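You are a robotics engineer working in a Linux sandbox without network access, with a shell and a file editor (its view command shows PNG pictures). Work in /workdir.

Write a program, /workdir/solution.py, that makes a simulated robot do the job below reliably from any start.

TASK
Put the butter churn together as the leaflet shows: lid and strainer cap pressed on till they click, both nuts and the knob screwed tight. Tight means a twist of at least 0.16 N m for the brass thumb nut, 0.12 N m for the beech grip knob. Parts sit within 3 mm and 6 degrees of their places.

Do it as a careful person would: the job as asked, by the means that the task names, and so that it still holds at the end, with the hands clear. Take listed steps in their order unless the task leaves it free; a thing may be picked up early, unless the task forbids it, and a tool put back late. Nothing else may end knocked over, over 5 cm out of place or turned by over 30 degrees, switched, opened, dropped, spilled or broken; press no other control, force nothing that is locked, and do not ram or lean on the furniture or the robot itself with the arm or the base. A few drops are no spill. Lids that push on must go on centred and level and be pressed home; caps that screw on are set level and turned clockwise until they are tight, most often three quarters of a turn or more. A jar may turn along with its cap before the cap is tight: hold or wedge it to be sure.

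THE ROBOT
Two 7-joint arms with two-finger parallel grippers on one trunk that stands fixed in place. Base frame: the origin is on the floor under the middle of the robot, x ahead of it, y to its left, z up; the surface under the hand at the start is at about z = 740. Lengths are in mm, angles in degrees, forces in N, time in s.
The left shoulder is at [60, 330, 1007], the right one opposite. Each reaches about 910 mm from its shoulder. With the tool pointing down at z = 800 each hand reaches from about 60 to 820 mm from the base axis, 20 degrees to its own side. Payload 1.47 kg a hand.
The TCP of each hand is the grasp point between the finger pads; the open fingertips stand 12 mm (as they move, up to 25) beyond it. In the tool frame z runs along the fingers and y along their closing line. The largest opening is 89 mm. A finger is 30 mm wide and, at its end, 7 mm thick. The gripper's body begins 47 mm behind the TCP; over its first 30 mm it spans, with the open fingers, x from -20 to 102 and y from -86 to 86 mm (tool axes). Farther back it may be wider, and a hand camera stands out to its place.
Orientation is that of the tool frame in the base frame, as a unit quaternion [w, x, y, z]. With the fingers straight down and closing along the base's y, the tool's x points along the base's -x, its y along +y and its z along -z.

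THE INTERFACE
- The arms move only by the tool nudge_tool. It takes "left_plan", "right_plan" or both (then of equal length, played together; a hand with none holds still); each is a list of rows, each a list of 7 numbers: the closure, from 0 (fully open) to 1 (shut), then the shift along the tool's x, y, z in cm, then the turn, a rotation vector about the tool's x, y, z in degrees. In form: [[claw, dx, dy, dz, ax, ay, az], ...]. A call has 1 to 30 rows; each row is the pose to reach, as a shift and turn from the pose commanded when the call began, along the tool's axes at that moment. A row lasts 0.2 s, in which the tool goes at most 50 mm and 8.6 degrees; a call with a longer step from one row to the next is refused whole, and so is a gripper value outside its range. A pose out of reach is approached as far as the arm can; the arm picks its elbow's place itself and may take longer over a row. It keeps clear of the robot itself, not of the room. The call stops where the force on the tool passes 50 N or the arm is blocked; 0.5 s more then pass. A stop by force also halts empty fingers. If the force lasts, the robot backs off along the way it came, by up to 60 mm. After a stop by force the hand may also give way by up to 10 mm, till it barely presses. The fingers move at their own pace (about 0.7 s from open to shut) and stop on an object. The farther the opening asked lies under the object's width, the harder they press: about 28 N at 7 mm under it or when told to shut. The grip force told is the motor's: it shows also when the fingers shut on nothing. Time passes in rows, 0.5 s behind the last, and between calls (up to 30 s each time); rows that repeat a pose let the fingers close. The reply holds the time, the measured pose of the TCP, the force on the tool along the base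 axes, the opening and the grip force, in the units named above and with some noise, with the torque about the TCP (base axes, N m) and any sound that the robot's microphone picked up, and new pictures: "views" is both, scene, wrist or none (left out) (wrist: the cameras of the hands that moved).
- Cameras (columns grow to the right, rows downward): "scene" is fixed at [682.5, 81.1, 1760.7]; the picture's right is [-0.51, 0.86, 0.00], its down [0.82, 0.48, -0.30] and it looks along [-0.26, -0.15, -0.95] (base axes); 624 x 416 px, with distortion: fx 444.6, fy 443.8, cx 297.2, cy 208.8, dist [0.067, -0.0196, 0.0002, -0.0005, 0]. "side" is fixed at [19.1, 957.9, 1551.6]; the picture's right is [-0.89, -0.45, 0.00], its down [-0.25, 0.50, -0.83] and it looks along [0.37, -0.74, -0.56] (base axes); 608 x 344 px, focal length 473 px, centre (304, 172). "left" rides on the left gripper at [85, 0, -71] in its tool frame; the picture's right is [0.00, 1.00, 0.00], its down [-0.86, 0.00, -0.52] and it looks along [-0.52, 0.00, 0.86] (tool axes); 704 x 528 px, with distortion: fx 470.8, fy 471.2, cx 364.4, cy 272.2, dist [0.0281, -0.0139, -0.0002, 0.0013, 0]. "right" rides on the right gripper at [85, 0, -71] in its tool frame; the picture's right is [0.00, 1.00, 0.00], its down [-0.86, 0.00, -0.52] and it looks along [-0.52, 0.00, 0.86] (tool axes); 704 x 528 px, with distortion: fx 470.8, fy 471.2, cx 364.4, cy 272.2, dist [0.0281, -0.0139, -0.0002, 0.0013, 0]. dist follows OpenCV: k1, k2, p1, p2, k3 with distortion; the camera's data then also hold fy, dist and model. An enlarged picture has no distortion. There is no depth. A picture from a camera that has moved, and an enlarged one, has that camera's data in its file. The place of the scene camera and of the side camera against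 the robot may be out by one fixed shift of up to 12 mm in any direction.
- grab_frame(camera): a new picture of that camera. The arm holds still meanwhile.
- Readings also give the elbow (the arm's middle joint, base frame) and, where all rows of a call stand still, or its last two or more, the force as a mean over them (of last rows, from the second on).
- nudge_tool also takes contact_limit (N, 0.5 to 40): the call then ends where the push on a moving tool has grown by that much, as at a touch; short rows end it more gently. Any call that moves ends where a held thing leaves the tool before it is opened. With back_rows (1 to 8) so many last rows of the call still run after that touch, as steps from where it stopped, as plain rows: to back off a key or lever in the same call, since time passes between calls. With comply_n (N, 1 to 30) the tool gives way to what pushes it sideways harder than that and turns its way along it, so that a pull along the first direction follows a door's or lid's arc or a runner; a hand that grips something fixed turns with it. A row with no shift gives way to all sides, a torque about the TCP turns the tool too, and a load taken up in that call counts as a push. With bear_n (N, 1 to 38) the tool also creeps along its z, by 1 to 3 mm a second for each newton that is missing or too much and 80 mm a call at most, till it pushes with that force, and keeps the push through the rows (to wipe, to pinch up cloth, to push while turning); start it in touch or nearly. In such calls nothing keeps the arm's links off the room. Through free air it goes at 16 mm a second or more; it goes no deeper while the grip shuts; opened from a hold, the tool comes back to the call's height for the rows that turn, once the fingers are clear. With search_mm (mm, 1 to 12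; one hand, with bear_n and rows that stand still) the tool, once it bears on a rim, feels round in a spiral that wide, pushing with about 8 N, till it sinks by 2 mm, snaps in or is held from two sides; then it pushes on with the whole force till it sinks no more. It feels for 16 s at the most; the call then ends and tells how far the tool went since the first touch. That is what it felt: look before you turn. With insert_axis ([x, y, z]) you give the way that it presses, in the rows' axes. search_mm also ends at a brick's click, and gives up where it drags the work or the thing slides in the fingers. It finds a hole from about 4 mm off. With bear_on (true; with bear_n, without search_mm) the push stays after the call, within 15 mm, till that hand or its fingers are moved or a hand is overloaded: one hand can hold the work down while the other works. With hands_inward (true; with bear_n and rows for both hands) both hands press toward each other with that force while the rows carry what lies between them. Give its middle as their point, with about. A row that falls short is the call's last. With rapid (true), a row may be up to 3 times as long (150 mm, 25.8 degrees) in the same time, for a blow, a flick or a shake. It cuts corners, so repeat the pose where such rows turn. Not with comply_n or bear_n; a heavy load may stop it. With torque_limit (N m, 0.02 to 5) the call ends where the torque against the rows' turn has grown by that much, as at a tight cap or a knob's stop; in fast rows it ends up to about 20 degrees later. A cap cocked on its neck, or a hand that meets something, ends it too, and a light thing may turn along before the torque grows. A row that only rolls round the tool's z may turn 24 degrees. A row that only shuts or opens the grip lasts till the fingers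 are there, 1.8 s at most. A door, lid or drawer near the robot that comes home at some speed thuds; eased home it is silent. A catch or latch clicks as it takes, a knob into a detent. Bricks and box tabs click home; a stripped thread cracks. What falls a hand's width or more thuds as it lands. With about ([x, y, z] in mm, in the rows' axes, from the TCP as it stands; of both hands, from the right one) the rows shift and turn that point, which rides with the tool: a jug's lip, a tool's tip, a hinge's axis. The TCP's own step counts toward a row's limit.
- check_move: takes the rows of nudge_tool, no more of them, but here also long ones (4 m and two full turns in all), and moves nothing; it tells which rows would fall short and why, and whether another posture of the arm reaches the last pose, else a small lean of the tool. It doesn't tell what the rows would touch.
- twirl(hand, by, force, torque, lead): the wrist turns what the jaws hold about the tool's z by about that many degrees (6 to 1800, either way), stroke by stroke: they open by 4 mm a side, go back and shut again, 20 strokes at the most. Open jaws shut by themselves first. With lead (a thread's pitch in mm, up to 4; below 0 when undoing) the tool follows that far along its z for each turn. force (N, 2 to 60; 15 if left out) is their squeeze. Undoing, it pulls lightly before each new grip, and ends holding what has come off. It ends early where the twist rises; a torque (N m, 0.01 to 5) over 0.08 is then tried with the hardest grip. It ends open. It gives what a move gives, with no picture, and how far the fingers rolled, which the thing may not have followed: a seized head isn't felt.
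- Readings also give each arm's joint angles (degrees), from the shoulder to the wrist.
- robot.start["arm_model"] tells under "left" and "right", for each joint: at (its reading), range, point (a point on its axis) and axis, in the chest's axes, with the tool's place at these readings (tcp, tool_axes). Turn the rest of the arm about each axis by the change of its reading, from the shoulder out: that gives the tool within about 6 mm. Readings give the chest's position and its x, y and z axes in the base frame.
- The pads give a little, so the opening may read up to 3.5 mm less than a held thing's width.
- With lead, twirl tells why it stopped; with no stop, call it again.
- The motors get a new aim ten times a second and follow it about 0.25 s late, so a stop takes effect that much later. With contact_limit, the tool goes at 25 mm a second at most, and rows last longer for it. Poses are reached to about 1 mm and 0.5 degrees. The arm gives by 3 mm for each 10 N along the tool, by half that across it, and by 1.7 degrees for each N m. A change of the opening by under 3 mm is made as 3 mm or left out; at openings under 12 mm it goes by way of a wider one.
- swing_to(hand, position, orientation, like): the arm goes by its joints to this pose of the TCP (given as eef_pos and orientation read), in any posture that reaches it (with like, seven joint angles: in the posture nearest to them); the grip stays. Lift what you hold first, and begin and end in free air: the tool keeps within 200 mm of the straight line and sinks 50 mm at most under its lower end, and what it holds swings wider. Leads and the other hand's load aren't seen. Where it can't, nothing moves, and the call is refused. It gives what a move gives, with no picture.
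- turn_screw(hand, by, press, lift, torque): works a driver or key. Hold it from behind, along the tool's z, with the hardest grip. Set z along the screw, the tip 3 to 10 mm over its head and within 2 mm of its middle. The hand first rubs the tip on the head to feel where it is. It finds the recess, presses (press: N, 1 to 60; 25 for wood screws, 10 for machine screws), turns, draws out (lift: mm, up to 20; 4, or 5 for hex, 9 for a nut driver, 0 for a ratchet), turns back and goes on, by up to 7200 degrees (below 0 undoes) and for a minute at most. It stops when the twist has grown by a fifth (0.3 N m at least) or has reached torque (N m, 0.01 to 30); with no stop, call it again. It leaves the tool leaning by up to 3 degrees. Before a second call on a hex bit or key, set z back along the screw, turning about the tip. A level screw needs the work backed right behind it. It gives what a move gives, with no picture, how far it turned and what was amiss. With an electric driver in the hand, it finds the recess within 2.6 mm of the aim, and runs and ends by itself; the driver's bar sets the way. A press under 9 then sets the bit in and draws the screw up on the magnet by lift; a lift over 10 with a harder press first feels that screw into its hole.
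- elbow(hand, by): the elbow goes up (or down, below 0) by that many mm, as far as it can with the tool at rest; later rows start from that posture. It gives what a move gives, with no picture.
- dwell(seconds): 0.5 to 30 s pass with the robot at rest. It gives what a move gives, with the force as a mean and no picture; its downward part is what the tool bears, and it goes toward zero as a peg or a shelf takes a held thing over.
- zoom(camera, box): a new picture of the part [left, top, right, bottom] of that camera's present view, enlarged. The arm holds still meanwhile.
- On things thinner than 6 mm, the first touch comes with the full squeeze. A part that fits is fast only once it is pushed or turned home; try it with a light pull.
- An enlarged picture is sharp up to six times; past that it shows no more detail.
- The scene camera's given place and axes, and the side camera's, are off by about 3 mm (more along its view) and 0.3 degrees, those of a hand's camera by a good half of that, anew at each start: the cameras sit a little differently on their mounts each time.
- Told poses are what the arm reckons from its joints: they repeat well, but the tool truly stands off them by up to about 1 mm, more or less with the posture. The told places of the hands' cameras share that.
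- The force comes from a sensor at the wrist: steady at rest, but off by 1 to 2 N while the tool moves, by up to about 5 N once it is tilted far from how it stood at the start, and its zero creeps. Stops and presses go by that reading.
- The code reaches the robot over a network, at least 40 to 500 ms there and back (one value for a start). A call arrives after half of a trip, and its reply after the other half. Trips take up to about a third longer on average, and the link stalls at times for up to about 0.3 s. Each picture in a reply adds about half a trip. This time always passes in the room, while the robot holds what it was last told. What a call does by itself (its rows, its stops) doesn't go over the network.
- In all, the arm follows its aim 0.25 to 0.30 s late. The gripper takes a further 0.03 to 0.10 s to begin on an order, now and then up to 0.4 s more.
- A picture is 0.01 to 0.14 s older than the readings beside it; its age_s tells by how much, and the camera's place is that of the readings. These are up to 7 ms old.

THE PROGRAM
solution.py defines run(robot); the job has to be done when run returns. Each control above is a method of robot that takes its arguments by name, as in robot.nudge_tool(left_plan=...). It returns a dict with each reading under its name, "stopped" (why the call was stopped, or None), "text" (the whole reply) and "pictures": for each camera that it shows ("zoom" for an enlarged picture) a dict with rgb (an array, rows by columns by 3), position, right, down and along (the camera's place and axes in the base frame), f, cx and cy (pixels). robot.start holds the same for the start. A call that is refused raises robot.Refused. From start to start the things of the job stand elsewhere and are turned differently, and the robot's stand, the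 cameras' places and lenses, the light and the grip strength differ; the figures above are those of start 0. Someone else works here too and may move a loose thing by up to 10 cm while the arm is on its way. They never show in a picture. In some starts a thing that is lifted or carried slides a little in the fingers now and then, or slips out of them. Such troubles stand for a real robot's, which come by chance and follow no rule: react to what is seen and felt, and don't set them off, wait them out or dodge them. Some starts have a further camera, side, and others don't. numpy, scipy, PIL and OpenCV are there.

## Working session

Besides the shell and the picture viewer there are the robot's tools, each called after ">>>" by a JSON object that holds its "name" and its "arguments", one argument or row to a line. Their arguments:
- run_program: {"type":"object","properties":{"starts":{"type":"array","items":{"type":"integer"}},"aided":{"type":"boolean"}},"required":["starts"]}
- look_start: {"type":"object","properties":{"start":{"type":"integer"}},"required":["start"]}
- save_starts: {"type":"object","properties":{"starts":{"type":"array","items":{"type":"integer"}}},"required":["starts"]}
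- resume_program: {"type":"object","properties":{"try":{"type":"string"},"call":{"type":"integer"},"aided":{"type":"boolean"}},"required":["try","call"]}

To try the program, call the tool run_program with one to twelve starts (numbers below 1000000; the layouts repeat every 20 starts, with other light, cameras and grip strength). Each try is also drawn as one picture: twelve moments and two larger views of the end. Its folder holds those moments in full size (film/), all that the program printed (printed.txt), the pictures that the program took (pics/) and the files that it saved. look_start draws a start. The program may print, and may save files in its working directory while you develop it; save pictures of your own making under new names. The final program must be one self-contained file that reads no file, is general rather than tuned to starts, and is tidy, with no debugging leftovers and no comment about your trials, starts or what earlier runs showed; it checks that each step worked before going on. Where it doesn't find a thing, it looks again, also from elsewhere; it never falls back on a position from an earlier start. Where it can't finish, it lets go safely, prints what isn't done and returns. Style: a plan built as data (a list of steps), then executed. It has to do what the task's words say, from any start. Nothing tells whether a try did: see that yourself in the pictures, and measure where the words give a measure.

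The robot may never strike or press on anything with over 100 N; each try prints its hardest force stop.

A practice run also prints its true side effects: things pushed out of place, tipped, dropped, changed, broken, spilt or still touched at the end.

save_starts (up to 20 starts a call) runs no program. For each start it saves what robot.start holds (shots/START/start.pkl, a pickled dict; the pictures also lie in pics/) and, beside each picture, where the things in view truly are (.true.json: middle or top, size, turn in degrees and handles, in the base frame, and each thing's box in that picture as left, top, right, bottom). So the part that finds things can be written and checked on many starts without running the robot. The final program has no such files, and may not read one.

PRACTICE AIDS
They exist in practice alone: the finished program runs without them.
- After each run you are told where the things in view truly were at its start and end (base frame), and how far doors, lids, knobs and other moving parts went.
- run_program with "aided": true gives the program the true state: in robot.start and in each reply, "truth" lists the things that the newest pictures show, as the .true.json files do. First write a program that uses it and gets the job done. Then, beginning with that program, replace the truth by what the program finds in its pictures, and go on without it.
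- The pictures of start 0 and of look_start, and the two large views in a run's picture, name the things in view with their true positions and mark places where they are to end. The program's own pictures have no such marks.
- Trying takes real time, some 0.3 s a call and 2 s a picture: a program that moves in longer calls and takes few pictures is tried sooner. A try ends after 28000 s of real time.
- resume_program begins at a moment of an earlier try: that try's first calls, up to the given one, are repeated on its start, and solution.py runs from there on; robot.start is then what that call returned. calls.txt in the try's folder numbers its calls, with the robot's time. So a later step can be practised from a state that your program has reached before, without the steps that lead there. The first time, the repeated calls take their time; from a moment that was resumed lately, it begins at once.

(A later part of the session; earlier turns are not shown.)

```bash
cd /workdir; cat src/g_job.py
```

```text
# ---------------------------------------------------------------- the job

# Where a part is tried, one after the other, if it bears on the rim of its seat.
TAPS = [(0, 0), *(apply(frame(yaw=yaw), (1.3, 0, 0))[:2] for yaw in (90, 270, 30, 210, 150, 330))]
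FAR_SIDE = 100.0  # a part that lies this far over the middle is left to the other hand


def grasp_stance(hand, place, grasp, yaw, lean):
    """The stance for a grasp of a part on this place; a leaning pad keeps its low corner up."""
    lift = 14 * abs(math.sin(math.radians(lean))) * (grasp.at[2] < 10)
    tips = place @ frame(*grasp.at) @ frame(0, 0, lift, yaw) @ frame(grasp.ahead) @ turned('y', lean) @ DOWN
    return withdrawn(stance_of(tips, hand.easy_yaw), tip_reach(grasp.width))


def carry_stance(hand, pose):
    """The stance that brings the held part to this pose."""
    stance = stance_of(pose @ inverse(hand.grip), hand.easy_yaw)
    stance[:3] += pose[:3, 3] - (tool_pose(stance) @ hand.grip)[:3, 3]
    return stance


def squared(grip, aim, part, grasp):
    """The grip after the fingers have shut: they centre the part and turn its flats to them."""
    if part.shape in (LID, WHEEL, BAR):
        grip[:3, :3] = aim[:3, :3]
    elif part.shape is DASHER and grasp.mounts:
        grip = moved(grip, frame(), (0, 0, 0, -math.degrees(math.asin(grip[1, 2])), 0, 0))
    grip[1, 3] -= apply(grip @ inverse(part.posture.pose), grasp.at)[1]
    return grip


class Job(Bench):
    # Picking up and laying down

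    def hand_for(self, part):
        """The hand that is to take the part: its own, unless it has fallen far to the other side."""
        hand = self.hands[part.side]
        other = self.other_hand(hand)
        if part.pose is None:
            other.park()
            self.take_stock(hand)
        if part.pose is None:
            hand.park()
            if self.find(other, [part]):
                raise Missing(f'the {part.name} is not found')
        if part.pose[1, 3] * other.outward > FAR_SIDE:
            hand, other = other, hand
        other.park()
        return hand

    def best_stance(self, hand, part, place, grasp):
        """How the hand best stands for this grasp of the part on this place, and the room it has there."""
        level = [yaw for yaw in grasp.yaws if abs((place @ frame(yaw=yaw))[2, 1]) < (0.07 if grasp.mounts else 0.25)]
        stances = [grasp_stance(hand, place, grasp, yaw, lean) for yaw in level for lean in grasp.leans]
        if grasp.slants:
            stances = [stance for stance in stances if hand.reaches(withdrawn(stance, 130))]
        return self.roomiest(hand, stances, hand_points(grasp.opening), hand.easy_yaw + wrap(70 * part.setbacks, 240),
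                             SURE_ROOM, place[2, 3] + 1, part)

    def choose_grasp(self, hand, part):
        """The first of the part's grasps with enough room, else the roomiest, and the stance for it.

        Repeated failures of a grasp count against its room.
        """
        choices = []
        for grasp in part.posture.grasps:
            stance, room = self.best_stance(hand, part, part.place, grasp)
            if room > -LEAST_ROOM:
                choices.append((room - 14 * (part.tried.count(grasp) // 2), grasp, stance))
                if choices[-1][0] > LEAST_ROOM:
                    break
        if not choices:
            raise Trouble(f'there is no room to take the {part.name}')
        return max(choices, key=lambda choice: choice[0])[1:]

    def hover(self, hand, part, height):
        """Brings the hand this far over the part, ready for a grasp. Gives the grasp and its stance."""
        grasp, stance = self.choose_grasp(hand, part)
        hand.aim_opening(grasp.opening + (19 if height > 50 else 0))
        height += apply(part.pose, part.shape.corners)[:, 2].max() - stance[2]
        hand.travel(withdrawn(stance, height) if grasp.slants else raised(stance, height))
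        return grasp, stance

    def look_from_above(self, hand, part):
        for _ in range(3):
            if hand.contorted:
                hand.park()
            if part.pose is None:
                self.take_stock(hand)
            if part.pose is None:
                raise Missing(f'the {part.name} is not found')
            self.hover(hand, part, 70)
            if not part.fallen:
                part.pose = self.sight(hand, part, part.pose)
            elif not self.identify(hand, part, part.place, again=True):
                part.lose()
            if part.pose is not None:
                return
            part.setbacks += 1
        raise Trouble(f'the {part.name} cannot be made out from above')

    def take(self, hand, part):
        self.look_from_above(hand, part)
        grasp, stance = self.hover(hand, part, 50)
        part.tried.append(grasp)
        if hand.touches(stance) and hand.stance[2] > stance[2] + (4 if grasp.mounts else 8):
            raise Trouble(f'something is in the way of the {hand.side} hand')
        seen = part.pose
        if grasp.mounts:
            seen = self.sight(hand, part, part.pose, (3, 3, 0), 3, (1, 1, 0.7, 0, 0, 2), [self.last_view])
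        if seen is None:
            raise Trouble(f'the {part.name} is not between the fingers')
        hand.set_opening(0)
        if hand.opening < 2 or grasp.mounts and abs(hand.opening - grasp.width + 0.5) > 2.5:
            raise Trouble(f'the fingers shut to {hand.opening:.0f} mm on the {part.name}')
        hand.load, hand.grasp, hand.held_width = part, grasp, hand.opening
        part.tried, part.clicks = [], hand.clicks
        hand.grip = squared(inverse(hand.pose) @ seen, inverse(tool_pose(stance)) @ part.pose, part, grasp)
        tallest = max(apply(pose, shape.corners)[:, 2].max() for shape, pose in self.others(self.parts['leaflet']))
        swing = norm(apply(hand.grip, part.shape.corners)[:, ::2], axis=1).max()
        hand.carry_height = min(TRAVEL, tallest + 25 + max(swing, 30))
        if part.shape is DASHER and part.fallen and grasp.mounts:
            self.straighten(hand)
        self.draw_out(hand)
        hand.rise()

    def straighten(self, hand):
        """Sets the dasher upright where it leaned, in a jar in the middle, so that it comes out freely."""
        pose, seat = hand.pose @ hand.grip, self.seat_pose(hand.load)
        foot = pose[:3, 3]
        if math.dist(foot[:2], seat[:2, 3]) < 45:
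            hand.lift(max(seat[2, 3] + hand.load.seat.entry + 2 - foot[2], 2))
            foot = *seat[:2, 3], (hand.pose @ hand.grip)[2, 3]
        hand.touches(carry_stance(hand, frame(*foot, yaw_of(pose))), pace=3, force=9)

    def draw_out(self, hand):
        """If something hangs over the part just taken, draws the part out from under it."""
        shape, pose = hand.load.shape, hand.pose @ hand.grip
        load = apply(pose, np.linspace(shape.middle, shape.corners[::1 + len(shape.corners) // 120], 5).reshape(-1, 3))
        column = np.vstack([load + (0, 0, height) for height in range(0, 240, 15)])
        own, top = np.vstack([load, apply(hand.pose, hand_points(hand.opening))]), load[:, 2].max()
        if self.room(column, top + 5) > 2:
            return
        for shift in (apply(frame(yaw=yaw), (far, 0, 5)) for far in (20, 40, 60, 90) for yaw in AROUND):
            on_the_way = min(self.room(own + share * shift, TABLE + 5) for share in (0.3, 0.6, 1))
            if on_the_way > min(self.room(own, TABLE + 5), 3) - 1 and self.room(column + shift, top + 5) > LEAST_ROOM:
                hand.lift(5)
                hand.touches(hand.stance + (*shift[:2], 0, 0, 0))
                return

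    def sight_held(self, hand, slide, spin):
        """Looks for the held part, which may have slid (mm) and spun this far. Gives its pose, or None."""
        shape = hand.load.shape
        view = hand.close_up(shape, hand.pose @ hand.grip, slide - 4)
        pose, fingers = hand.pose @ hand.grip, hand.in_the_way()[:1]
        pads = hand.pose @ frame(z=tip_reach(hand.opening) - 8) @ turned('y', -hand.stance[4])
        poses = [moved(pose, pads, (0, 0, 0, 0, tilt, 0)) @ frame(yaw=yaw)
                 for tilt in range(-18, 19, 3) for yaw in range(-spin, spin + 1, 3)]
        guesses = search(shape, view, poses, grid(0, 0, slide, step=0.5), 0.7, fingers)
        kept, score = fit(shape, pose, [view], (0.3, 0.3, 0.5, 0.3, 0.4, 0.3), fingers, pads, 1)
        slid = [fit(shape, guess, [view], (0.4, 0.3, 2, 0.3, 1.5, 2.3 if spin else 0.3), fingers, pads, 1.5)
                for guess in guesses]
        return best_fit(shape, [(kept, score + 0.06), *slid])

    def check_grip(self, hand):
        """Sees how the part now sits between the pads. Tells whether it was made out."""
        shape = hand.load.shape
        if hand.lost_load:
            raise Trouble(f'the {hand.load.name} slipped out of the fingers')
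        spins = shape in (PINION, DASHER)
        seen = self.sight_held(hand, 14, 12 if spins else 0)
        if seen is None:
            seen = self.sight_held(hand, 36, 45 if spins else 0)
        if seen is not None and norm(apply(seen - hand.pose @ hand.grip, shape.corners), axis=1).max() > 1:
            hand.grip = inverse(hand.pose) @ seen
        return seen is not None

    def free_spot(self, hand):
        """Seeks where to lay the held part on the table, close by, so that it is easy to take again.

        Gives the hand's stance, and the posture and place that the part will have.
        """
        part = hand.load
        lean = stance_of(part.pose @ inverse(hand.grip), 0)[4] + hand.grasp.turn
        own = np.vstack([apply(hand.grip, part.shape.corners), hand_points(hand.grasp.opening)])
        spots = sorted(grid(120, 200, 0, step=20) + (500, 240 * hand.outward, TABLE),
                       key=lambda spot: (-self.room(CLEARING + spot), math.dist(spot, part.pose[:3, 3])))
        for enough, spot, yaw in product((SURE_ROOM, LEAST_ROOM), spots, (90, 120, 60, 270, 240, 300)):
            pose = tool_pose((0, 0, 0, yaw * hand.outward, lean))
            middle, lowest = apply(pose @ hand.grip, part.shape.middle), apply(pose, own)[:, 2].min()
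            stance = np.array([*spot - (*middle[:2], lowest), yaw * hand.outward, lean])
            posture = min(part.postures, key=lambda posture: abs(posture.tilt - tilt_of(pose @ hand.grip)))
            place = frame(*spot, heading_of(pose @ hand.grip))
            if (hand.reaches(raised(stance, 100)) and hand.reaches(withdrawn(stance, 70))
                    and self.room(swept(stance, own)) >= enough
                    and self.best_stance(hand, part, place, posture.grasps[0])[1] >= enough):
                return stance, posture, place
        raise Trouble(f'there is no free spot for the {part.name}')

    def set_down(self, hand):
        """Lays the held part on the table; an upright dasher, which cannot stand there, goes in the jar."""
        part = hand.load
        if part.shape is DASHER and (hand.grasp.mounts or hand.grasp.turn):
            yaw = self.seat_yaw(hand, part)
            hand.travel(raised(self.seat_stance(hand, part, yaw), 155))
            self.check_grip(hand)
            stance, posture, place = self.seat_stance(hand, part, yaw), None, None
        else:
            stance, posture, place = self.free_spot(hand)
        hand.travel(raised(stance, 30 if posture else 150))
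        hand.touches(raised(stance, -12), pace=2.5)
        hand.release()
        part.lose()
        if posture:
            part.posture, part.pose = posture, place @ posture.pose

    # Putting on

    def look_at(self, hand, name):
        base = self.parts[name]
        seen = self.sight(hand, base, base.pose, (8, 8, 0), 8, (3, 3, 1, 0, 0, 3))
        if seen is None:
            raise Trouble(f'the {name} is not where it was')
        self.relocate(base, frame(*seen[:3, 3], yaw_of(seen)))

    def seat_stance(self, hand, part, yaw):
        return carry_stance(hand, self.seat_pose(part) @ frame(yaw=yaw))

    def seat_yaw(self, hand, part):
        """Of the turns in which the held part fits its seat, the one that leaves the hand best placed."""
        seat = part.seat
        yaws = np.arange(0, 360, part.shape.period or 15)
        stances = [self.seat_stance(hand, part, yaw) for yaw in yaws]
        best, _ = self.roomiest(hand, [raised(stance, seat.loose) for stance in stances],
                                hand_points(hand.grasp.width + 9, hollow=True),
                                hand.easy_yaw + wrap(seat.yaw - hand.easy_yaw), 0)
        if best is None:
            raise Trouble(f'the seat of the {part.name} is out of reach')
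        return min(zip(yaws, stances), key=lambda pair: abs(pair[1][3] - best[3]))[0]

    def lower_onto(self, hand, part):
        """Brings the held part down onto its seat. Tells whether it went on."""
        seat, yaw = part.seat, self.seat_yaw(hand, part)
        hand.travel(raised(self.seat_stance(hand, part, yaw), seat.entry) + (*seat.peek, 0, 0))
        if not self.check_grip(hand):
            raise Trouble(f'the {part.name} cannot be made out in the fingers')
        self.look_at(hand, seat.base)
        height = seat.entry + 3
        hand.move(raised(self.seat_stance(hand, part, yaw), seat.entry + max(seat.peek[2] - 15, 20)), pace=20)
        for tap in TAPS:
            goal = self.seat_stance(hand, part, yaw) + (*tap, 0, 0, 0)
            bears = hand.touches(raised(goal, height + 3)) or hand.touches(raised(goal, -11), pace=1.5, force=7)
            self.check_grip(hand)
            height, aside, askew = self.miss(hand)
            if aside > 4 or askew > 9:
                break
            if bears and height < seat.loose:
                return True
            if not seat.loose < height < seat.entry + 3:
                break
            hand.lift(6)
        hand.lift(max(seat.entry - height, 0) + 25)
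        return False

    def miss(self, hand):
        """How far the held part is above its seat, beside it, and tilted against it."""
        pose, seat = hand.pose @ hand.grip, self.seat_pose(hand.load)
        offset = (pose - seat)[:3, 3]
        return offset[2], norm(offset[:2]), tilt_of(inverse(seat) @ pose)

    def inspect(self, hand, part, height):
        """Sees that the part sits on its seat, at most this height above it."""
        if part.shape is not LID:  # the lid hides its base
            self.look_at(hand, part.seat.base)
        part.pose = self.sight_on_seat(hand, part, height)
        if part.pose is None or not self.sits(part, height, 3.5):
            part.lose()
            raise Trouble(f'the {part.name} is not seen to sit right')

    # Screwing

    def hold_churn(self, hand):
        """Grips the lid, so that the churn does not turn along with a screw."""
        at, lean, opening, width = HOLDS[hand.side]
        lid, hold = self.parts['lid'], frame(*at) @ turned('y', lean) @ DOWN @ frame(z=-tip_reach(width))
        hand.aim_opening(opening)
        hand.travel(withdrawn(stance_of(lid.pose @ hold, hand.easy_yaw), 80))
        self.look_at(hand, 'lid')
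        stance = stance_of(lid.pose @ hold, hand.easy_yaw)
        hand.move(withdrawn(stance, 60), pace=10)
        hand.approach(stance)
        hand.set_opening(0)
        if abs(hand.opening - width) > 3:
            raise Trouble(f'the {hand.side} hand has no hold of the lid')

    def slow_stroke(self, hand, stance, width, enough):
        """Turns on through 48 degrees with the hardest grip. Gives the greatest twist that was felt."""
        hand.approach(stance + (0, 0, 0, 24, 0))
        hand.play([[0] * 6] * 3)
        free, peak = hand.reading('wrist_torque')[2], 0.0
        hand.set_opening(0)
        for _ in range(16):
            hand.play([[0] * 5 + [3]] * 3)
            peak = max(peak, hand.reading('wrist_torque')[2] - free)
            if peak > enough:
                break
        hand.set_opening(width + 7)
        return peak

    def tighten(self, hand, stance, screw):
        """Takes the part deeper and draws it tight. Gives the greatest twist that was felt."""
        hand.move(stance + (0, 0, 0, 24, 0))
        peak, enough = 0.0, screw.twist + 0.06
        for _ in range(6):
            peak = max(peak, self.slow_stroke(hand, raised(stance, -screw.deeper), screw.width, enough))
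            if not screw.twist / 2 < peak < enough:
                break
        hand.move(stance, pace=2)
        return peak

    def run_down(self, hand, stance, screw):
        """Turns the part down its stud, stroke by stroke, till it is tight. Gives the twist it then took."""
        twist = 0.0
        for stroke in range(14):
            hand.twist(-ROLL_LIMIT - hand.roll, 23)
            hand.set_opening(screw.width - 4)
            stiff = hand.twist(2 * ROLL_LIMIT, 15, torque_limit=0.1)
            hand.set_opening(screw.width + 7)
            if stiff or stroke > 9:
                twist = self.tighten(hand, stance, screw)
                if twist > screw.twist:
                    break
        return twist

    # Steps of the plan

    def survey(self, side):
        hand = self.hands[side]
        hand.set_opening(FULL_OPENING)
        for lookout in LOOKOUTS:
            hand.look_out(lookout)
            if hand.calibrate():
                break
        else:
            raise Trouble(f'the {side} camera does not make out its fingers')
        for part in self.find(hand, [part for part in self.parts.values() if part.side == side and part.pose is None]):
            if part.seat or part.shape is JAR:
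                self.parts['leaflet'].pose = None  # if it was placed wrongly, it may be taken to hide the part
                raise Missing(f'the {part.name} is not found')

    def put_on(self, name):
        part = self.parts[name]
        hand = self.hands[part.side]
        for _ in range(6):
            if hand.load:
                self.set_down(hand)
            hand = self.hand_for(part)
            if part.mounted:
                break
            self.take(hand, part)
            if hand.grasp.mounts:
                if not any(self.lower_onto(hand, part) for _ in range(2)):
                    raise Trouble(f'the {name} does not go onto its seat')
                part.pose = hand.pose @ hand.grip
                part.mount()
                hand.release()
                break
        else:
            raise Trouble(f'the {name} does not get upright')
        self.inspect(hand, part, part.seat.loose)
        if hand.side != part.side:
            hand.park()

    def press_home(self, name, opening, height, yaw):
        """Presses on the part's middle with the fingertips till it clicks."""
        part = self.parts[name]
        hand = self.hands[part.side]
        if not part.mounted:
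            self.put_on(name)
        point = apply(self.seat_pose(part), (0, 0, height + tip_reach(opening)))
        stance = np.array([*point, yaw_of(self.parts['lid'].pose) + yaw, 0])
        hand.aim_opening(opening)
        hand.travel(raised(stance, 60))
        hand.approach(raised(stance, 12))
        free = hand.reading('ft_force')[2]
        if not hand.touches(raised(stance, -4), pace=1.5):
            raise Trouble(f'the {name} is not under the fingers')
        while hand.clicks == part.clicks and hand.reading('ft_force')[2] - free < 44:
            if hand.play([[0, 0, 1.5, 0, 0, 0]] * 2) or hand.stance[2] < stance[2] - 6:
                break
        hand.back_off(60)
        if hand.clicks == part.clicks:
            raise Trouble(f'the {name} did not click')
        self.inspect(hand, part, 0)

    def screw_tight(self, name, screw):
        part = self.parts[name]
        hand = self.hands[part.side]
        holder = self.other_hand(hand)
        if not part.mounted:
            self.put_on(name)
        hand.park()
        self.hold_churn(holder)
        stance = np.array([*self.seat_pose(part)[:3, 3], part.seat.yaw + 90 + yaw_of(self.parts['lid'].pose), 0])
        hand.aim_opening(screw.width + 20)
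        hand.travel(raised(stance, part.shape.corners[:, 2].max() + 70))
        self.inspect(hand, part, part.seat.loose)
        stance[:3] = *part.pose[:2, 3], self.seat_pose(part)[2, 3] + screw.height + tip_reach(screw.width)
        hand.aim_opening(screw.width + 7)
        hand.move(raised(stance, 30), pace=10)
        hand.approach(stance)
        twist = self.run_down(hand, stance, screw)
        hand.move(raised(stance, 45), pace=10)
        holder.set_opening(holder.opening + 15)
        holder.back_off(80)
        if twist <= screw.twist:
            raise Trouble(f'the {name} did not get tight')
        self.inspect(hand, part, 0)
        print(f'The {name} is tight at {twist:.2f} N m.')

    # Carrying the plan out

    def come_clear(self):
        """Lifts both hands out of the work; only a load stays in the fingers."""
        for hand in self.hands.values():
            if hand.lost_load:
                hand.load.lose()
                hand.load = None
            if not hand.load and hand.stance[2] < TRAVEL - 30:
                hand.set_opening(hand.opening + 9)
                hand.back_off(40)
            hand.rise()

    def carry_out(self, action, subject, *details):
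        """Does one step of the plan, anew after each trouble. Tells whether it is done."""
        hand = self.hands[subject if subject in self.hands else self.parts[subject].side]
        other, searches = self.other_hand(hand), 0
        for attempt in range(10):
            try:
                if attempt:
                    self.come_clear()
                if other.load:
                    self.set_down(other)
                other.park()
                if hand.contorted and not hand.load:
                    hand.park()
                if attempt and subject in self.parts:
                    self.take_stock(hand)
                action(self, subject, *details)
                return True
            except Trouble as trouble:
                print(f'Trouble: {trouble}.')
                if subject in self.parts:
                    self.parts[subject].setbacks += 1
                searches += isinstance(trouble, Missing)
                if searches == 3:
                    break
        return False

    def finish(self):
        """Lays down what is still held, and takes both hands away."""
        for _ in range(3):
            try:
                self.come_clear()
                for hand in self.hands.values():
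                    if hand.load:
                        self.set_down(hand)
                    hand.park()
                return
            except Trouble as trouble:
                print(f'Trouble: {trouble}.')


@dataclass(frozen=True)
class Screw:
    width: float
    height: float  # of the fingertips above the seat, where they turn clear of everything
    deeper: float  # by so much they may go down for a short stroke
    twist: float  # N m


THUMB_NUT, GRIP_KNOB = Screw(22.6, 11.3, 6.5, 0.16), Screw(29.6, 41, 0, 0.12)

# How each hand holds the lid: fingertips in the lid's frame, lean, opening, width.
HOLDS = {'left': ((-26, 12, 29.6), -45, 20, 6), 'right': ((45, 0, 62), 90, FULL_OPENING, 70.4)}

PLAN = [
    (Job.survey, 'right'),
    (Job.survey, 'left'),
    (Job.put_on, 'dasher'),
    (Job.put_on, 'lid'),
    (Job.press_home, 'lid', 16, 19.5, 360),
    (Job.put_on, 'washer'),
    (Job.put_on, 'pinion'),
    (Job.put_on, 'crank wheel'),
    (Job.put_on, 'bearing bar'),
    (Job.put_on, 'first nut'),
    (Job.screw_tight, 'first nut', THUMB_NUT),
    (Job.put_on, 'second nut'),
    (Job.screw_tight, 'second nut', THUMB_NUT),
    (Job.put_on, 'strainer cap'),
    (Job.press_home, 'strainer cap', 0, 16, 385),
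    (Job.put_on, 'knob'),
    (Job.screw_tight, 'knob', GRIP_KNOB),
]


def run(robot):
    job, steps = Job(robot), list(PLAN)
    while steps and job.carry_out(*steps[0]):
        del steps[0]
    job.finish()
    for action, subject, *_ in steps:
        print(f'Not done: {action.__name__.replace("_", " ")}: {subject}.')
    if not steps:
        print('The churn is put together.')
```

```bash
cd /workdir; cat src/z_dev.py; cat inj.sh; cat exp22.py; ls runs/079_start240; cat runs/079_start240/printed.txt
```

```text
# ================= practice logging (not part of the final program)
import time as _time
np.set_printoptions(precision=1, suppress=True, linewidth=200)
_N={'glass churn jar':JAR,'beech dasher':DASHER,'brass washer':WASHER,'brass pinion':PINION,'crank wheel':WHEEL,'red bearing bar':BAR,'red churn lid':LID,'brass thumb nut':NUT,'white strainer cap':CAP,'beech grip knob':KNOB,'washer rest':REST,'dasher block':BLOCK,'leaflet':LEAFLET}
_S={'n':0,'truth':[],'clock':0,'score':0}
_LOG=open('log.txt','w')
def _log(*a): print('%4d %5.0f'%(_S['n'],_S['clock']),*a,file=_LOG,flush=True)
_print=print
def print(*a,**k):
    _print(*a,**k)
    if 'file' not in k: _log('PRINT',*a)
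def _show(p): return None if p is None else np.array([*p[:3,3],yaw_of(p),tilt_of(p)])
def _truth(shape,pose):
    shape={**{id(s):PINION for s in LYING_PINIONS},id(LYING_NUT):NUT,id(UPTURNED_NUT):NUT,id(OPEN_CAP):CAP}.get(id(shape),shape)
    c=[t for t in _S['truth'] if _N.get(t['name']) is shape]
    if not c: return ''
    t=min(c,key=lambda t:norm(np.array(t['centre'][:2])-pose[:2,3]))
    off={id(LID):5.5,id(WHEEL):11.5}.get(id(shape),0); a=np.radians(t['yaw'])
    return 'TRUE %s'%np.array([t['centre'][0]-off*np.cos(a),t['centre'][1]-off*np.sin(a),t['foot_top_z'][0],t['yaw'],t['tilt']])
_call=Hand.call
_TQ=[]
def _c(self,control,**a):
    r=_call(self,control,**a); _S['n']+=1; _S['clock']=r.get('clock',_S['clock'])
    _TQ.append(r.get(self.side+'_wrist_torque',[0,0,0])[2])
    t=r.get('truth')
    if t and r.get('pictures'): _S['truth']=t['things'] if isinstance(t,dict) else t
    if r.get(self.side+'_gripper_force',0)>5: _S['F']=r[self.side+'_gripper_force']
    extra=[l[:200] for l in r['text'].split('\n') if l.startswith('heard') or 'reach' in l or 'search' in l or 'felt' in l]
    if r['stopped'] and 'held thing' in r['stopped'] and self.load: _log('SLIP',self.load.name,self.stance,control)
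    if r['stopped'] or extra or control=='swing_to' or 'search_mm' in a: _log('   ',self.side,control,[k for k in a if 'plan' not in k],(r['stopped'] or '')[:60],extra,self.stance,'F',self.reading('ft_force'),'w',self.opening,'J',self.reading('joint angles').round())
    return r
Hand.call=_c
_bf=best_fit
def best_fit(shape,fits):
    _S['score']=max([f[1] for f in fits],default=0); _S['best']=max(fits,key=lambda f:f[1],default=(None,0))[0]; return _bf(shape,fits)
_sight=Bench.sight
def _s(self,hand,part,guess,*a,**k):
    p=_sight(self,hand,part,guess,*a,**k)
    _log('  sight' if p is not None else '  MISS ',part.name,'%.2f'%_S['score'],_show(_S['best']),'guess',_show(guess),_truth(part.shape,guess)); return p
Bench.sight=_s
_cg=Job.check_grip
def _g(self,hand):
    g=hand.grip.copy(); part=hand.load
    try: return _cg(self,hand)
    finally:
        b=_S['best']
        if b is not None:
            d=inverse(hand.pose)@b; at=np.array(hand.grasp.at)
            _log('  grip',part.name,'%.2f'%_S['score'],'d',apply(d,at)-apply(g,at),Rotation.from_matrix(d[:3,:3]@g[:3,:3].T).as_rotvec(degrees=True),'at',apply(g,at),'SLID' if not np.allclose(g,hand.grip) else '','w',hand.opening,'F',hand.reading('gripper_force'),_show(b),_truth(part.shape,b))
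Job.check_grip=_g
def _wrap(cls,name,after=None):
    f=getattr(cls,name)
    def w(self,*a,**k):
        r=f(self,*a,**k); _log(' ',name,after(self,r,*a)); return r
    setattr(cls,name,w)
_wrap(Hand,'calibrate',lambda s,r:(s.side,r,round(_S['score'],2),s.camera_fix[:3,3]))
_rm=Bench.roomiest
def _rm2(self,*a):
    r=_rm(self,*a); _S.setdefault('rooms',[]).append(round(float(r[1]),1)); return r
Bench.roomiest=_rm2
_cgr=Job.choose_grasp
def _cgr2(self,hand,part):
    _S['rooms']=[]; r=None
    try: r=_cgr(self,hand,part)
    finally: _log('  choose',part.name,'tilt',part.posture.tilt,_S['rooms'],r and r[1])
    return r
Job.choose_grasp=_cgr2
_wrap(Job,'free_spot',lambda s,r,h:(r[0],r[1].tilt,_show(r[2])))
_wrap(Job,'miss',lambda s,r,h:(h.load.name,(h.pose@h.grip)[:3,3]-s.seat_pose(h.load)[:3,3]))
_do=Job.draw_out
def _do2(self,hand):
    a=hand.stance; w=hand.opening; _do(self,hand); _log('  took',hand.load.name,'w',w,'drawn',(hand.stance-a)[:3].round())
Job.draw_out=_do2
_rec=recognise
def recognise(shape,*a):
    f=_rec(shape,*a); _S.setdefault('rec',[]).append(max([x[1] for x in f],default=0)); return f
_idf=Bench.identify
def _idf2(self,hand,part,place,*a,**k):
    _S['rec']=[]; r=_idf(self,hand,part,place,*a,**k)
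    _log('  found' if r else '  none ',part.name,' '.join('%.2f'%x for x in _S['rec']),_show(part.pose if r else place),_truth(part.shape,place) if r else ''); return r
Bench.identify=_idf2
_wrap(Job,'lower_onto',lambda s,r,h,p:(p.name,r,'off',(h.pose@h.grip)[:3,3]-s.seat_pose(p)[:3,3],h.stance,h.reading('ft_force')))
_wrap(Job,'tighten',lambda s,r,h,*a:(round(float(r),2),'F',_S.get('F'),' '.join('%d'%(100*q) for q in _TQ[-24:])))
_wrap(Job,'hold_churn',lambda s,r,h:(h.opening,h.reading('ft_force'),h.reading('joint angles').round()))
_go=Hand.go
def _gg(self,goal,*a,**k):
    _S['depth']=_S.get('depth',0)+1
    if _S['depth']>1: _log('   SHORT',self.side,'goal',goal,'at',self.stance,'J',self.reading('joint angles').round(),self.readings['text'][:150].replace('\n',' | '))
    try: return _go(self,goal,*a,**k)
    finally: _S['depth']-=1
Hand.go=_gg
import pickle as _pk, glob as _gl
def _save(job,index):
    st={'index':index,'n':_S['n'],'parts':{k:(p.pose,p.mounted,p.clicks,p.postures.index(p.posture),p.fallen) for k,p in job.parts.items()},
        'hands':{k:{a:(getattr(h,a) if a!='load' else h.load and h.load.name) for a in ('closure','drift','camera_fix','yaw_offset','mount','lens_pose','load','grip','clicks')} for k,h in job.hands.items()},
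        'lens':{k:h.lens and (h.lens.eye,h.lens.matrix,h.lens.focal,h.lens.size) for k,h in job.hands.items()},'readings':{k:v for k,v in job.hands['left'].readings.items() if k.startswith(('left_','right_'))}}
    _pk.dump(st,open('state_%04d.pkl'%_S['n'],'wb'))
def _step(f,index):
    def w(self,*a):
        _log('STEP',f.__name__,a); _save(self,index); return f(self,*a)
    w.__name__=f.__name__; return w
PLAN[:]=[(_step(s[0],i),*s[1:]) for i,s in enumerate(PLAN) if not(_FAST and s[0].__name__=='screw_tight') and (not _STATE or i>=_STATE['index'])]
if _STATE:
    _init=Bench.__init__
    def _i(self,robot):
        robot.start={**_STATE['readings'],**robot.start}
        _init(self,robot); _S['n']=_STATE['n']
        for k,(pose,m,c,*x) in _STATE['parts'].items():
            p=self.parts[k]; p.pose,p.mounted,p.clicks=pose,m,c
            if x: p.posture,p.fallen=p.postures[x[0]],x[1]
        for k,d in _STATE['hands'].items():
            h=self.hands[k]; h.__dict__.update(d); h.load=h.load and self.parts[h.load]
            if _STATE['lens'][k]:
                h.lens=View.__new__(View); h.lens.eye,h.lens.matrix,h.lens.focal,h.lens.size=_STATE['lens'][k]
    Bench.__init__=_i
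#!/bin/bash
# inj.sh 'python lines'
./build.sh fast $2; echo "_ROWS={};_LEANS={}" >> solution.py; echo "$1" >> solution.py; cat exp22.py >> solution.py; python3 -m py_compile solution.py

import random as _rnd
_rnd.seed()
_TODO={n:_rnd.randint(*_ROWS.get(n,(8,12))) for n in _DROPS}
_play=Hand.play
def _p2(self,rows,**o):
    part=self.load
    if part and part.name in _TODO and self.grasp.mounts:
        k=_TODO[part.name]; _TODO[part.name]-=len(rows)
        if _TODO[part.name]<=0:
            del _TODO[part.name]
            _play(self,rows[:max(k,1)],**o)
            low=apply(self.pose@self.grip,part.shape.corners)[:,2].min()
            lean=_rnd.choice(_LEANS.get(part.name,[20,30,40]))+self.stance[4] if low>815 else 0
            if part.shape is LID and self.grip[0,0]*0+apply(self.grip,(0,0,0))[0]<0: lean=-lean
            st=self.stance
            if lean: _play(self,[[0,0,0,0,-lean*j/8,0] for j in range(1,9)])
            self.load=None; w=self.opening; self.closure=1-(w+8)/FULL_OPENING; _play(self,[[0]*6]*2); self.closure=1.0
            _play(self,[[0,0,0,0,lean*j/8,0] for j in range(1,9)]); self.load=part
            self.call('grab_frame',camera='scene')
            _log('INJECT',part.name,'lean',lean,'low %.0f'%low,st,_truth(part.shape,frame(*st[:3])))
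            raise Trouble(f'the {part.name} slipped out of the fingers')
    return _play(self,rows,**o)
Hand.play=_p2
_co=Job.carry_out
class _Stop(Exception): pass
_pr=print
def print(*a,**k):
    _pr(*a,**k)
    if 'file' not in k and 'Trouble' in str(a[0]):
        _S['tr']=_S.get('tr',0)+(3 if 'not found' in a[0] else 1)
        if _S['tr']>4: _S['tr']=-99; raise _Stop()
def _co2(self,*a):
    _S['tr']=0
    try: ok=_co(self,*a)
    except _Stop: ok=False
    if not ok:
        _log('GIVEUP',a[1:]); _pr('GIVEUP',a[1]); self.finish(); self.parts[a[1]].side='none'; PLAN_SKIP.add(a[1])
    return True
PLAN_SKIP=set()
def _co3(self,*a):
    return True if a[1] in PLAN_SKIP else _co2(self,*a)
Job.carry_out=_co3
calls.txt
film.png
printed.txt
solution.py
Trouble: the bearing bar slipped out of the fingers.
Trouble: the first nut slipped out of the fingers.
Trouble: the first nut cannot be made out from above.
Trouble: the first nut cannot be made out from above.
Trouble: the first nut cannot be made out from above.
Trouble: the first nut cannot be made out from above.
Trouble: the first nut cannot be made out from above.
Trouble: the first nut cannot be made out from above.
Trouble: the first nut cannot be made out from above.
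Trouble: the first nut cannot be made out from above.
Trouble: the first nut cannot be made out from above.
Not done: put on: first nut.
Not done: screw tight: first nut.
Not done: put on: second nut.
Not done: screw tight: second nut.
Not done: put on: strainer cap.
Not done: press home: strainer cap.
Not done: put on: knob.
Not done: screw tight: knob.
```

```bash
cd /workdir; cat src/e_hand.py; sed -n 240,280p runs/079_start240/calls.txt | cut -c1-200
```

```text
# ---------------------------------------------------------------- hands

DOWN = np.diag([-1.0, 1, -1, 1])
FULL_OPENING = 89.0
TABLE = 740.0
TRAVEL = 1085.0  # at this height of the TCP the hand and any load pass over everything
ROLL_LIMIT = 150.0
AXES = 'right', 'down', 'along'
ARM_LENGTH, WRIST_BACK, WRIST_ASIDE = 638.0, 247.0, 76.0
OUT_OF_REACH = 'the pose is out of reach'


class Trouble(Exception):
    """Something did not go as it should."""


class Missing(Trouble):
    """A part is not found from any of the lookouts."""


def tool_pose(stance):
    """A stance is x, y, z of the TCP, the hand's yaw, and its lean about the closing line."""
    return frame(*stance[:4]) @ turned('y', stance[4]) @ DOWN


def stance_of(pose, near_yaw):
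    yaw = near_yaw + wrap(math.degrees(math.atan2(-pose[0, 1], pose[1, 1])) - near_yaw)
    rest = frame(yaw=-yaw) @ pose @ DOWN
    return np.array([*pose[:3, 3], yaw, math.degrees(math.atan2(rest[0, 2], rest[2, 2]))])


def raised(stance, by):
    return stance + (0, 0, by, 0, 0)


def withdrawn(stance, by):
    return stance_of(tool_pose(stance) @ frame(z=-by), stance[3])


class Hand:
    def __init__(self, robot, side, readings):
        self.robot, self.side, self.readings = robot, side, readings
        self.outward = 1 if side == 'left' else -1
        self.easy_yaw = 160.0 * self.outward
        self.aim_opening(self.opening)
        self.drift, self.camera_fix = np.eye(4), np.eye(4)
        self.yaw_offset = yaw_of(self.pose @ DOWN) + self.roll
        self.mount = self.lens = self.lens_pose = None
        self.load = self.grasp = self.grip = None
        self.held_width, self.carry_height = 0.0, TRAVEL
        self.clicks = 0

    # What the hand reads

    def reading(self, name):
        return np.array(self.readings[f'{self.side}_{name}'], float)

    @property
    def opening(self):
        return float(self.reading('gripper_width'))

    @property
    def roll(self):
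        """The wrist's angle; it grows as the hand turns clockwise, seen from behind."""
        return -self.outward * self.reading('joint angles')[6]

    @property
    def contorted(self):
        """Whether the elbow has swung out or the wrist has flipped over."""
        joints = self.reading('joint angles')
        return abs(joints[2]) > 40 or joints[5] < 0

    @property
    def read_pose(self):
        pose = frame(*self.reading('eef_pos'))
        pose[:3, :3] = Rotation.from_quat(np.roll(self.reading('orientation'), -1)).as_matrix()
        return pose

    @property
    def pose(self):
        """The tool's pose as read, less the drift of that reading against the camera's place."""
        pose = self.read_pose
        pose[:3, :3] = self.drift[:3, :3] @ pose[:3, :3]
        pose[:3, 3] += self.drift[:3, 3]
        return pose

    @property
    def stance(self):
        return stance_of(self.pose, self.yaw_offset - self.roll)

    @property
    def lost_load(self):
        return self.load is not None and self.opening < self.held_width / 2

    @property
    def shoulder(self):
        return np.array([60.0, 330 * self.outward, 1007])

    @property
    def travel_height(self):
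        return self.carry_height if self.load else TRAVEL

    def reaches(self, stance):
        pose = tool_pose(stance)
        way = apply(pose, (0, 0, -WRIST_BACK)) - self.shoulder
        along, across = way @ pose[:3, 2], norm(np.cross(way, pose[:3, 2]))
        return math.hypot(along, across - WRIST_ASIDE) < ARM_LENGTH and abs(stance[3] - self.easy_yaw) < 165

    def over(self, stance):
        """The stance at the height for travel, or as near to that as the arm reaches."""
        higher = (raised(stance, by) for by in np.arange(self.travel_height - stance[2], 0, -5))
        return next(filter(self.reaches, higher), stance)

    def aloft(self, stance):
        """The stance at the height for travel, drawn in toward the shoulder till the arm reaches it."""
        top, inward = raised(stance, max(self.travel_height - stance[2], 0)), self.shoulder[:2] - stance[:2]
        nearer = (top + (*inward * share, 0, 0, 0) for share in np.arange(0, 0.3, 0.02))
        return next(filter(self.reaches, nearer), self.over(stance))

    # Moves

    def call(self, control, **arguments):
        try:
            reply = getattr(self.robot, control)(**arguments)
        except self.robot.Refused as refusal:
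            raise Trouble(f'{control} was refused: {refusal}') from None
        self.readings.update(reply)
        self.clicks += any(line.startswith('heard') and ('snap' in line or 'click' in line)
                           for line in reply['text'].splitlines())
        return reply

    def play(self, rows, **options):
        """Plays rows of shifts (mm) and turns. Gives why they were stopped, if they were."""
        plan = [[self.closure, *(float(v) / 10 for v in row[:3]), *map(float, row[3:])] for row in rows]
        stopped = self.call('nudge_tool', **{f'{self.side}_plan': plan}, **options)['stopped']
        if stopped and 'held thing' in stopped:
            if self.load:
                raise Trouble(f'the {self.load.name} slipped out of the fingers')
            return None
        return stopped

    def go(self, goal, pace=40.0, **options):
        """Goes straight to the stance, by pace mm a row. Gives why it was stopped, if it was."""
        way = goal - self.stance
        count = max(1, math.ceil(max(norm(way[:3]) / pace, norm(way[3:]) / 7.8)))
        path = np.linspace(goal - way, goal, count + 1)[1:]
        for leg in np.array_split(path, math.ceil(max(count / 28, norm(way[3:]) / 160))):
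            askew = turn_of(inverse(self.pose) @ tool_pose(self.stance))
            if norm(askew) > 3:
                self.play([[0, 0, 0, *askew * share] for share in np.linspace(0, 1, 8)])
            steps = inverse(self.pose) @ np.array([tool_pose(stance) for stance in (*leg, leg[-1], leg[-1])])
            stopped = self.play([[*step[:3, 3], *turn_of(step)] for step in steps], **options)
            if stopped:
                return stopped
            if np.abs(self.stance - leg[-1]).max() > 8:
                nearer = norm(goal - self.stance) < norm(way) - 5
                return self.go(goal, pace, **options) if nearer else OUT_OF_REACH
        return None

    def heed(self, stopped):
        if stopped:
            raise Trouble(f'the {self.side} hand was stopped: {stopped}')

    def move(self, goal, pace=40.0):
        self.heed(self.go(goal, pace))

    def touches(self, goal, pace=5.0, force=4):
        """Goes to the stance gently, and tells whether it met something on the way."""
        stopped = self.go(goal, pace, contact_limit=force)
        if stopped == OUT_OF_REACH:
            self.heed(stopped)
        return bool(stopped)

    def approach(self, goal):
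        if self.touches(goal) and norm((self.stance - goal)[:3]) > 4:
            raise Trouble(f'something is in the way of the {self.side} hand')

    def back_off(self, distance):
        """Draws the hand back along its fingers, or else up; the arm may still be pressing at first."""
        goal = withdrawn(self.stance, distance)
        if not self.reaches(goal):
            goal = raised(self.stance, distance)
        self.play([[0, 0, -4 * row, 0, 0, 0] for row in (1, 2, 3, 3)])
        self.move(goal, pace=12)

    def lift(self, by):
        """Lifts the load gently. If it is caught it is let go, lest it take something along."""
        part = self.load
        if self.touches(raised(self.stance, by), pace=10, force=9):
            self.release()
            part.lose()
            raise Trouble(f'the {part.name} is caught')

    def rise(self):
        top = self.over(self.stance)
        if top[2] - self.stance[2] > 60:
            if self.load:
                self.lift(30)
            else:
                self.move(raised(self.stance, 30), pace=10)
        if top[2] - self.stance[2] > 5:
            self.move(top)

    def travel(self, goal):
        """Goes to a stance in free air, over the top of everything."""
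        if norm((goal - self.stance)[[0, 1, 3, 4]]) > 25:
            self.rise()
            for stance in (self.aloft(self.stance), self.aloft(goal), self.over(goal)):
                stopped = norm(stance - self.stance) > 10 and self.go(stance)
                if stopped == OUT_OF_REACH:
                    self.swing(stance)
                else:
                    self.heed(stopped)
        self.move(goal)

    def look_out(self, lookout):
        self.travel(np.array(lookout) * (1, self.outward, 1, self.outward, 1))

    def swing(self, goal):
        """Goes to the stance by the arm's joints, ending with the elbow up and in."""
        orientation = np.roll(Rotation.from_matrix(tool_pose(goal)[:3, :3]).as_quat(), 1)
        like = [40, -20, -10, 115, 0, 85, self.outward * (goal[3] - self.yaw_offset)]
        self.call('swing_to', hand=self.side, position=goal[:3].tolist(), orientation=orientation.tolist(), like=like)

    def park(self):
        home = np.array([390, 340 * self.outward, TRAVEL, self.easy_yaw, 0])
        if norm(home - self.stance) > 5:
            self.travel(home)
        if self.contorted:
            self.swing(home)

    def aim_opening(self, opening):
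        """The fingers go to this opening during the next move."""
        self.closure = float(np.clip(1 - opening / FULL_OPENING, 0, 1))

    def set_opening(self, opening):
        self.aim_opening(opening)
        self.play([[0] * 6] * 2)

    def release(self):
        """Lets go, and draws the fingers back till they are well clear of the load."""
        depth = tip_reach(self.opening) - apply(self.grip, self.load.shape.corners)[:, 2].min()
        self.load = None
        self.set_opening(self.opening + 9)
        self.back_off(depth + 30)

    def twist(self, angle, pace, **options):
        count = math.ceil(abs(angle) / pace)
        return self.play([[0] * 5 + [angle * (row + 1) / count] for row in range(count)], **options)

    # Pictures

    def view(self, picture):
        camera = frame(*picture['position'])
        camera[:3, :3] = Rotation.from_matrix(np.transpose([picture[axis] for axis in AXES])).as_matrix()
        if self.mount is None:
            self.mount = inverse(self.pose) @ camera
        tool, read = camera @ inverse(self.mount), self.read_pose
        self.drift = tool @ inverse(read)
        self.drift[:3, 3] = tool[:3, 3] - read[:3, 3]
        camera = tool @ self.camera_fix @ self.mount
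        return View({**picture, **dict(zip(AXES, camera[:3, :3].T)), 'position': camera[:3, 3]})

    def overview(self):
        view = self.view(self.call('grab_frame', camera=self.side)['pictures'][self.side])
        self.lens, self.lens_pose = view, self.pose
        return view

    def close_up(self, shape, pose, margin):
        """An enlarged picture of the shape at this pose, and of margin mm around it."""
        corners = apply(self.lens_pose @ inverse(self.pose) @ pose, shape.corners)
        pixels, size = self.lens.project(corners), self.lens.size
        margin *= abs(self.lens.scale(corners.mean(axis=0)))
        low, high = np.clip([pixels.min(axis=0) - margin, pixels.max(axis=0) + margin], 0, size)
        half = size / 2 * max(*(high - low) / size, 1 / 6)
        middle = np.clip((low + high) / 2, half, size - half)
        box = np.round([*(middle - half), *(middle + half)]).astype(int).tolist()
        return self.view(self.call('zoom', camera=self.side, box=box)['pictures']['zoom'])

    def in_the_way(self):
        """The fingers and what they hold, as they stand in the camera's view."""
        load = [(self.load.shape, self.pose @ self.grip)] if self.load else []
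        return [(finger_shape(self.opening), self.pose), *load]

    def calibrate(self):
        """Finds how the camera truly sits on the hand, from where it sees the open fingers."""
        view, fingers = self.overview(), finger_shape(self.opening)
        guesses = search(fingers, view, [self.pose], grid(7, 7, 8, step=0.8), 0.8)
        seen = best_fit(fingers, [fit(fingers, guess, [view], (3, 3, 3, 0.2, 0.2, 0.2), reach=1.2)
                                  for guess in guesses])
        if seen is not None:
            self.camera_fix = inverse(seen) @ self.pose @ self.camera_fix
        return seen is not None
240 476.5 s nudge_tool
241 479.0 s nudge_tool
242 481.6 s nudge_tool
243 483.6 s nudge_tool
244 485.1 s nudge_tool
245 486.8 s nudge_tool
246 488.7 s nudge_tool
247 490.2 s nudge_tool
248 493.1 s nudge_tool
249 494.7 s nudge_tool
250 497.4 s nudge_tool
251 498.9 s nudge_tool
252 499.2 s grab_frame
253 499.8 s zoom
254 500.8 s zoom
255 501.6 s zoom
256 502.5 s zoom
257 510.9 s zoom
258 512.6 s zoom
259 514.3 s zoom
260 515.9 s zoom
261 517.4 s zoom
262 519.0 s zoom
263 524.0 s nudge_tool
264 525.5 s nudge_tool
265 525.8 s grab_frame
266 526.5 s zoom
267 532.8 s zoom
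268 537.4 s nudge_tool
269 539.0 s nudge_tool
270 542.0 s swing_to
271 550.1 s nudge_tool
272 551.8 s nudge_tool
273 554.1 s nudge_tool
274 554.5 s zoom
275 557.8 s nudge_tool
276 559.8 s nudge_tool
277 561.5 s nudge_tool
278 565.6 s nudge_tool
279 569.7 s nudge_tool
280 571.3 s nudge_tool
```

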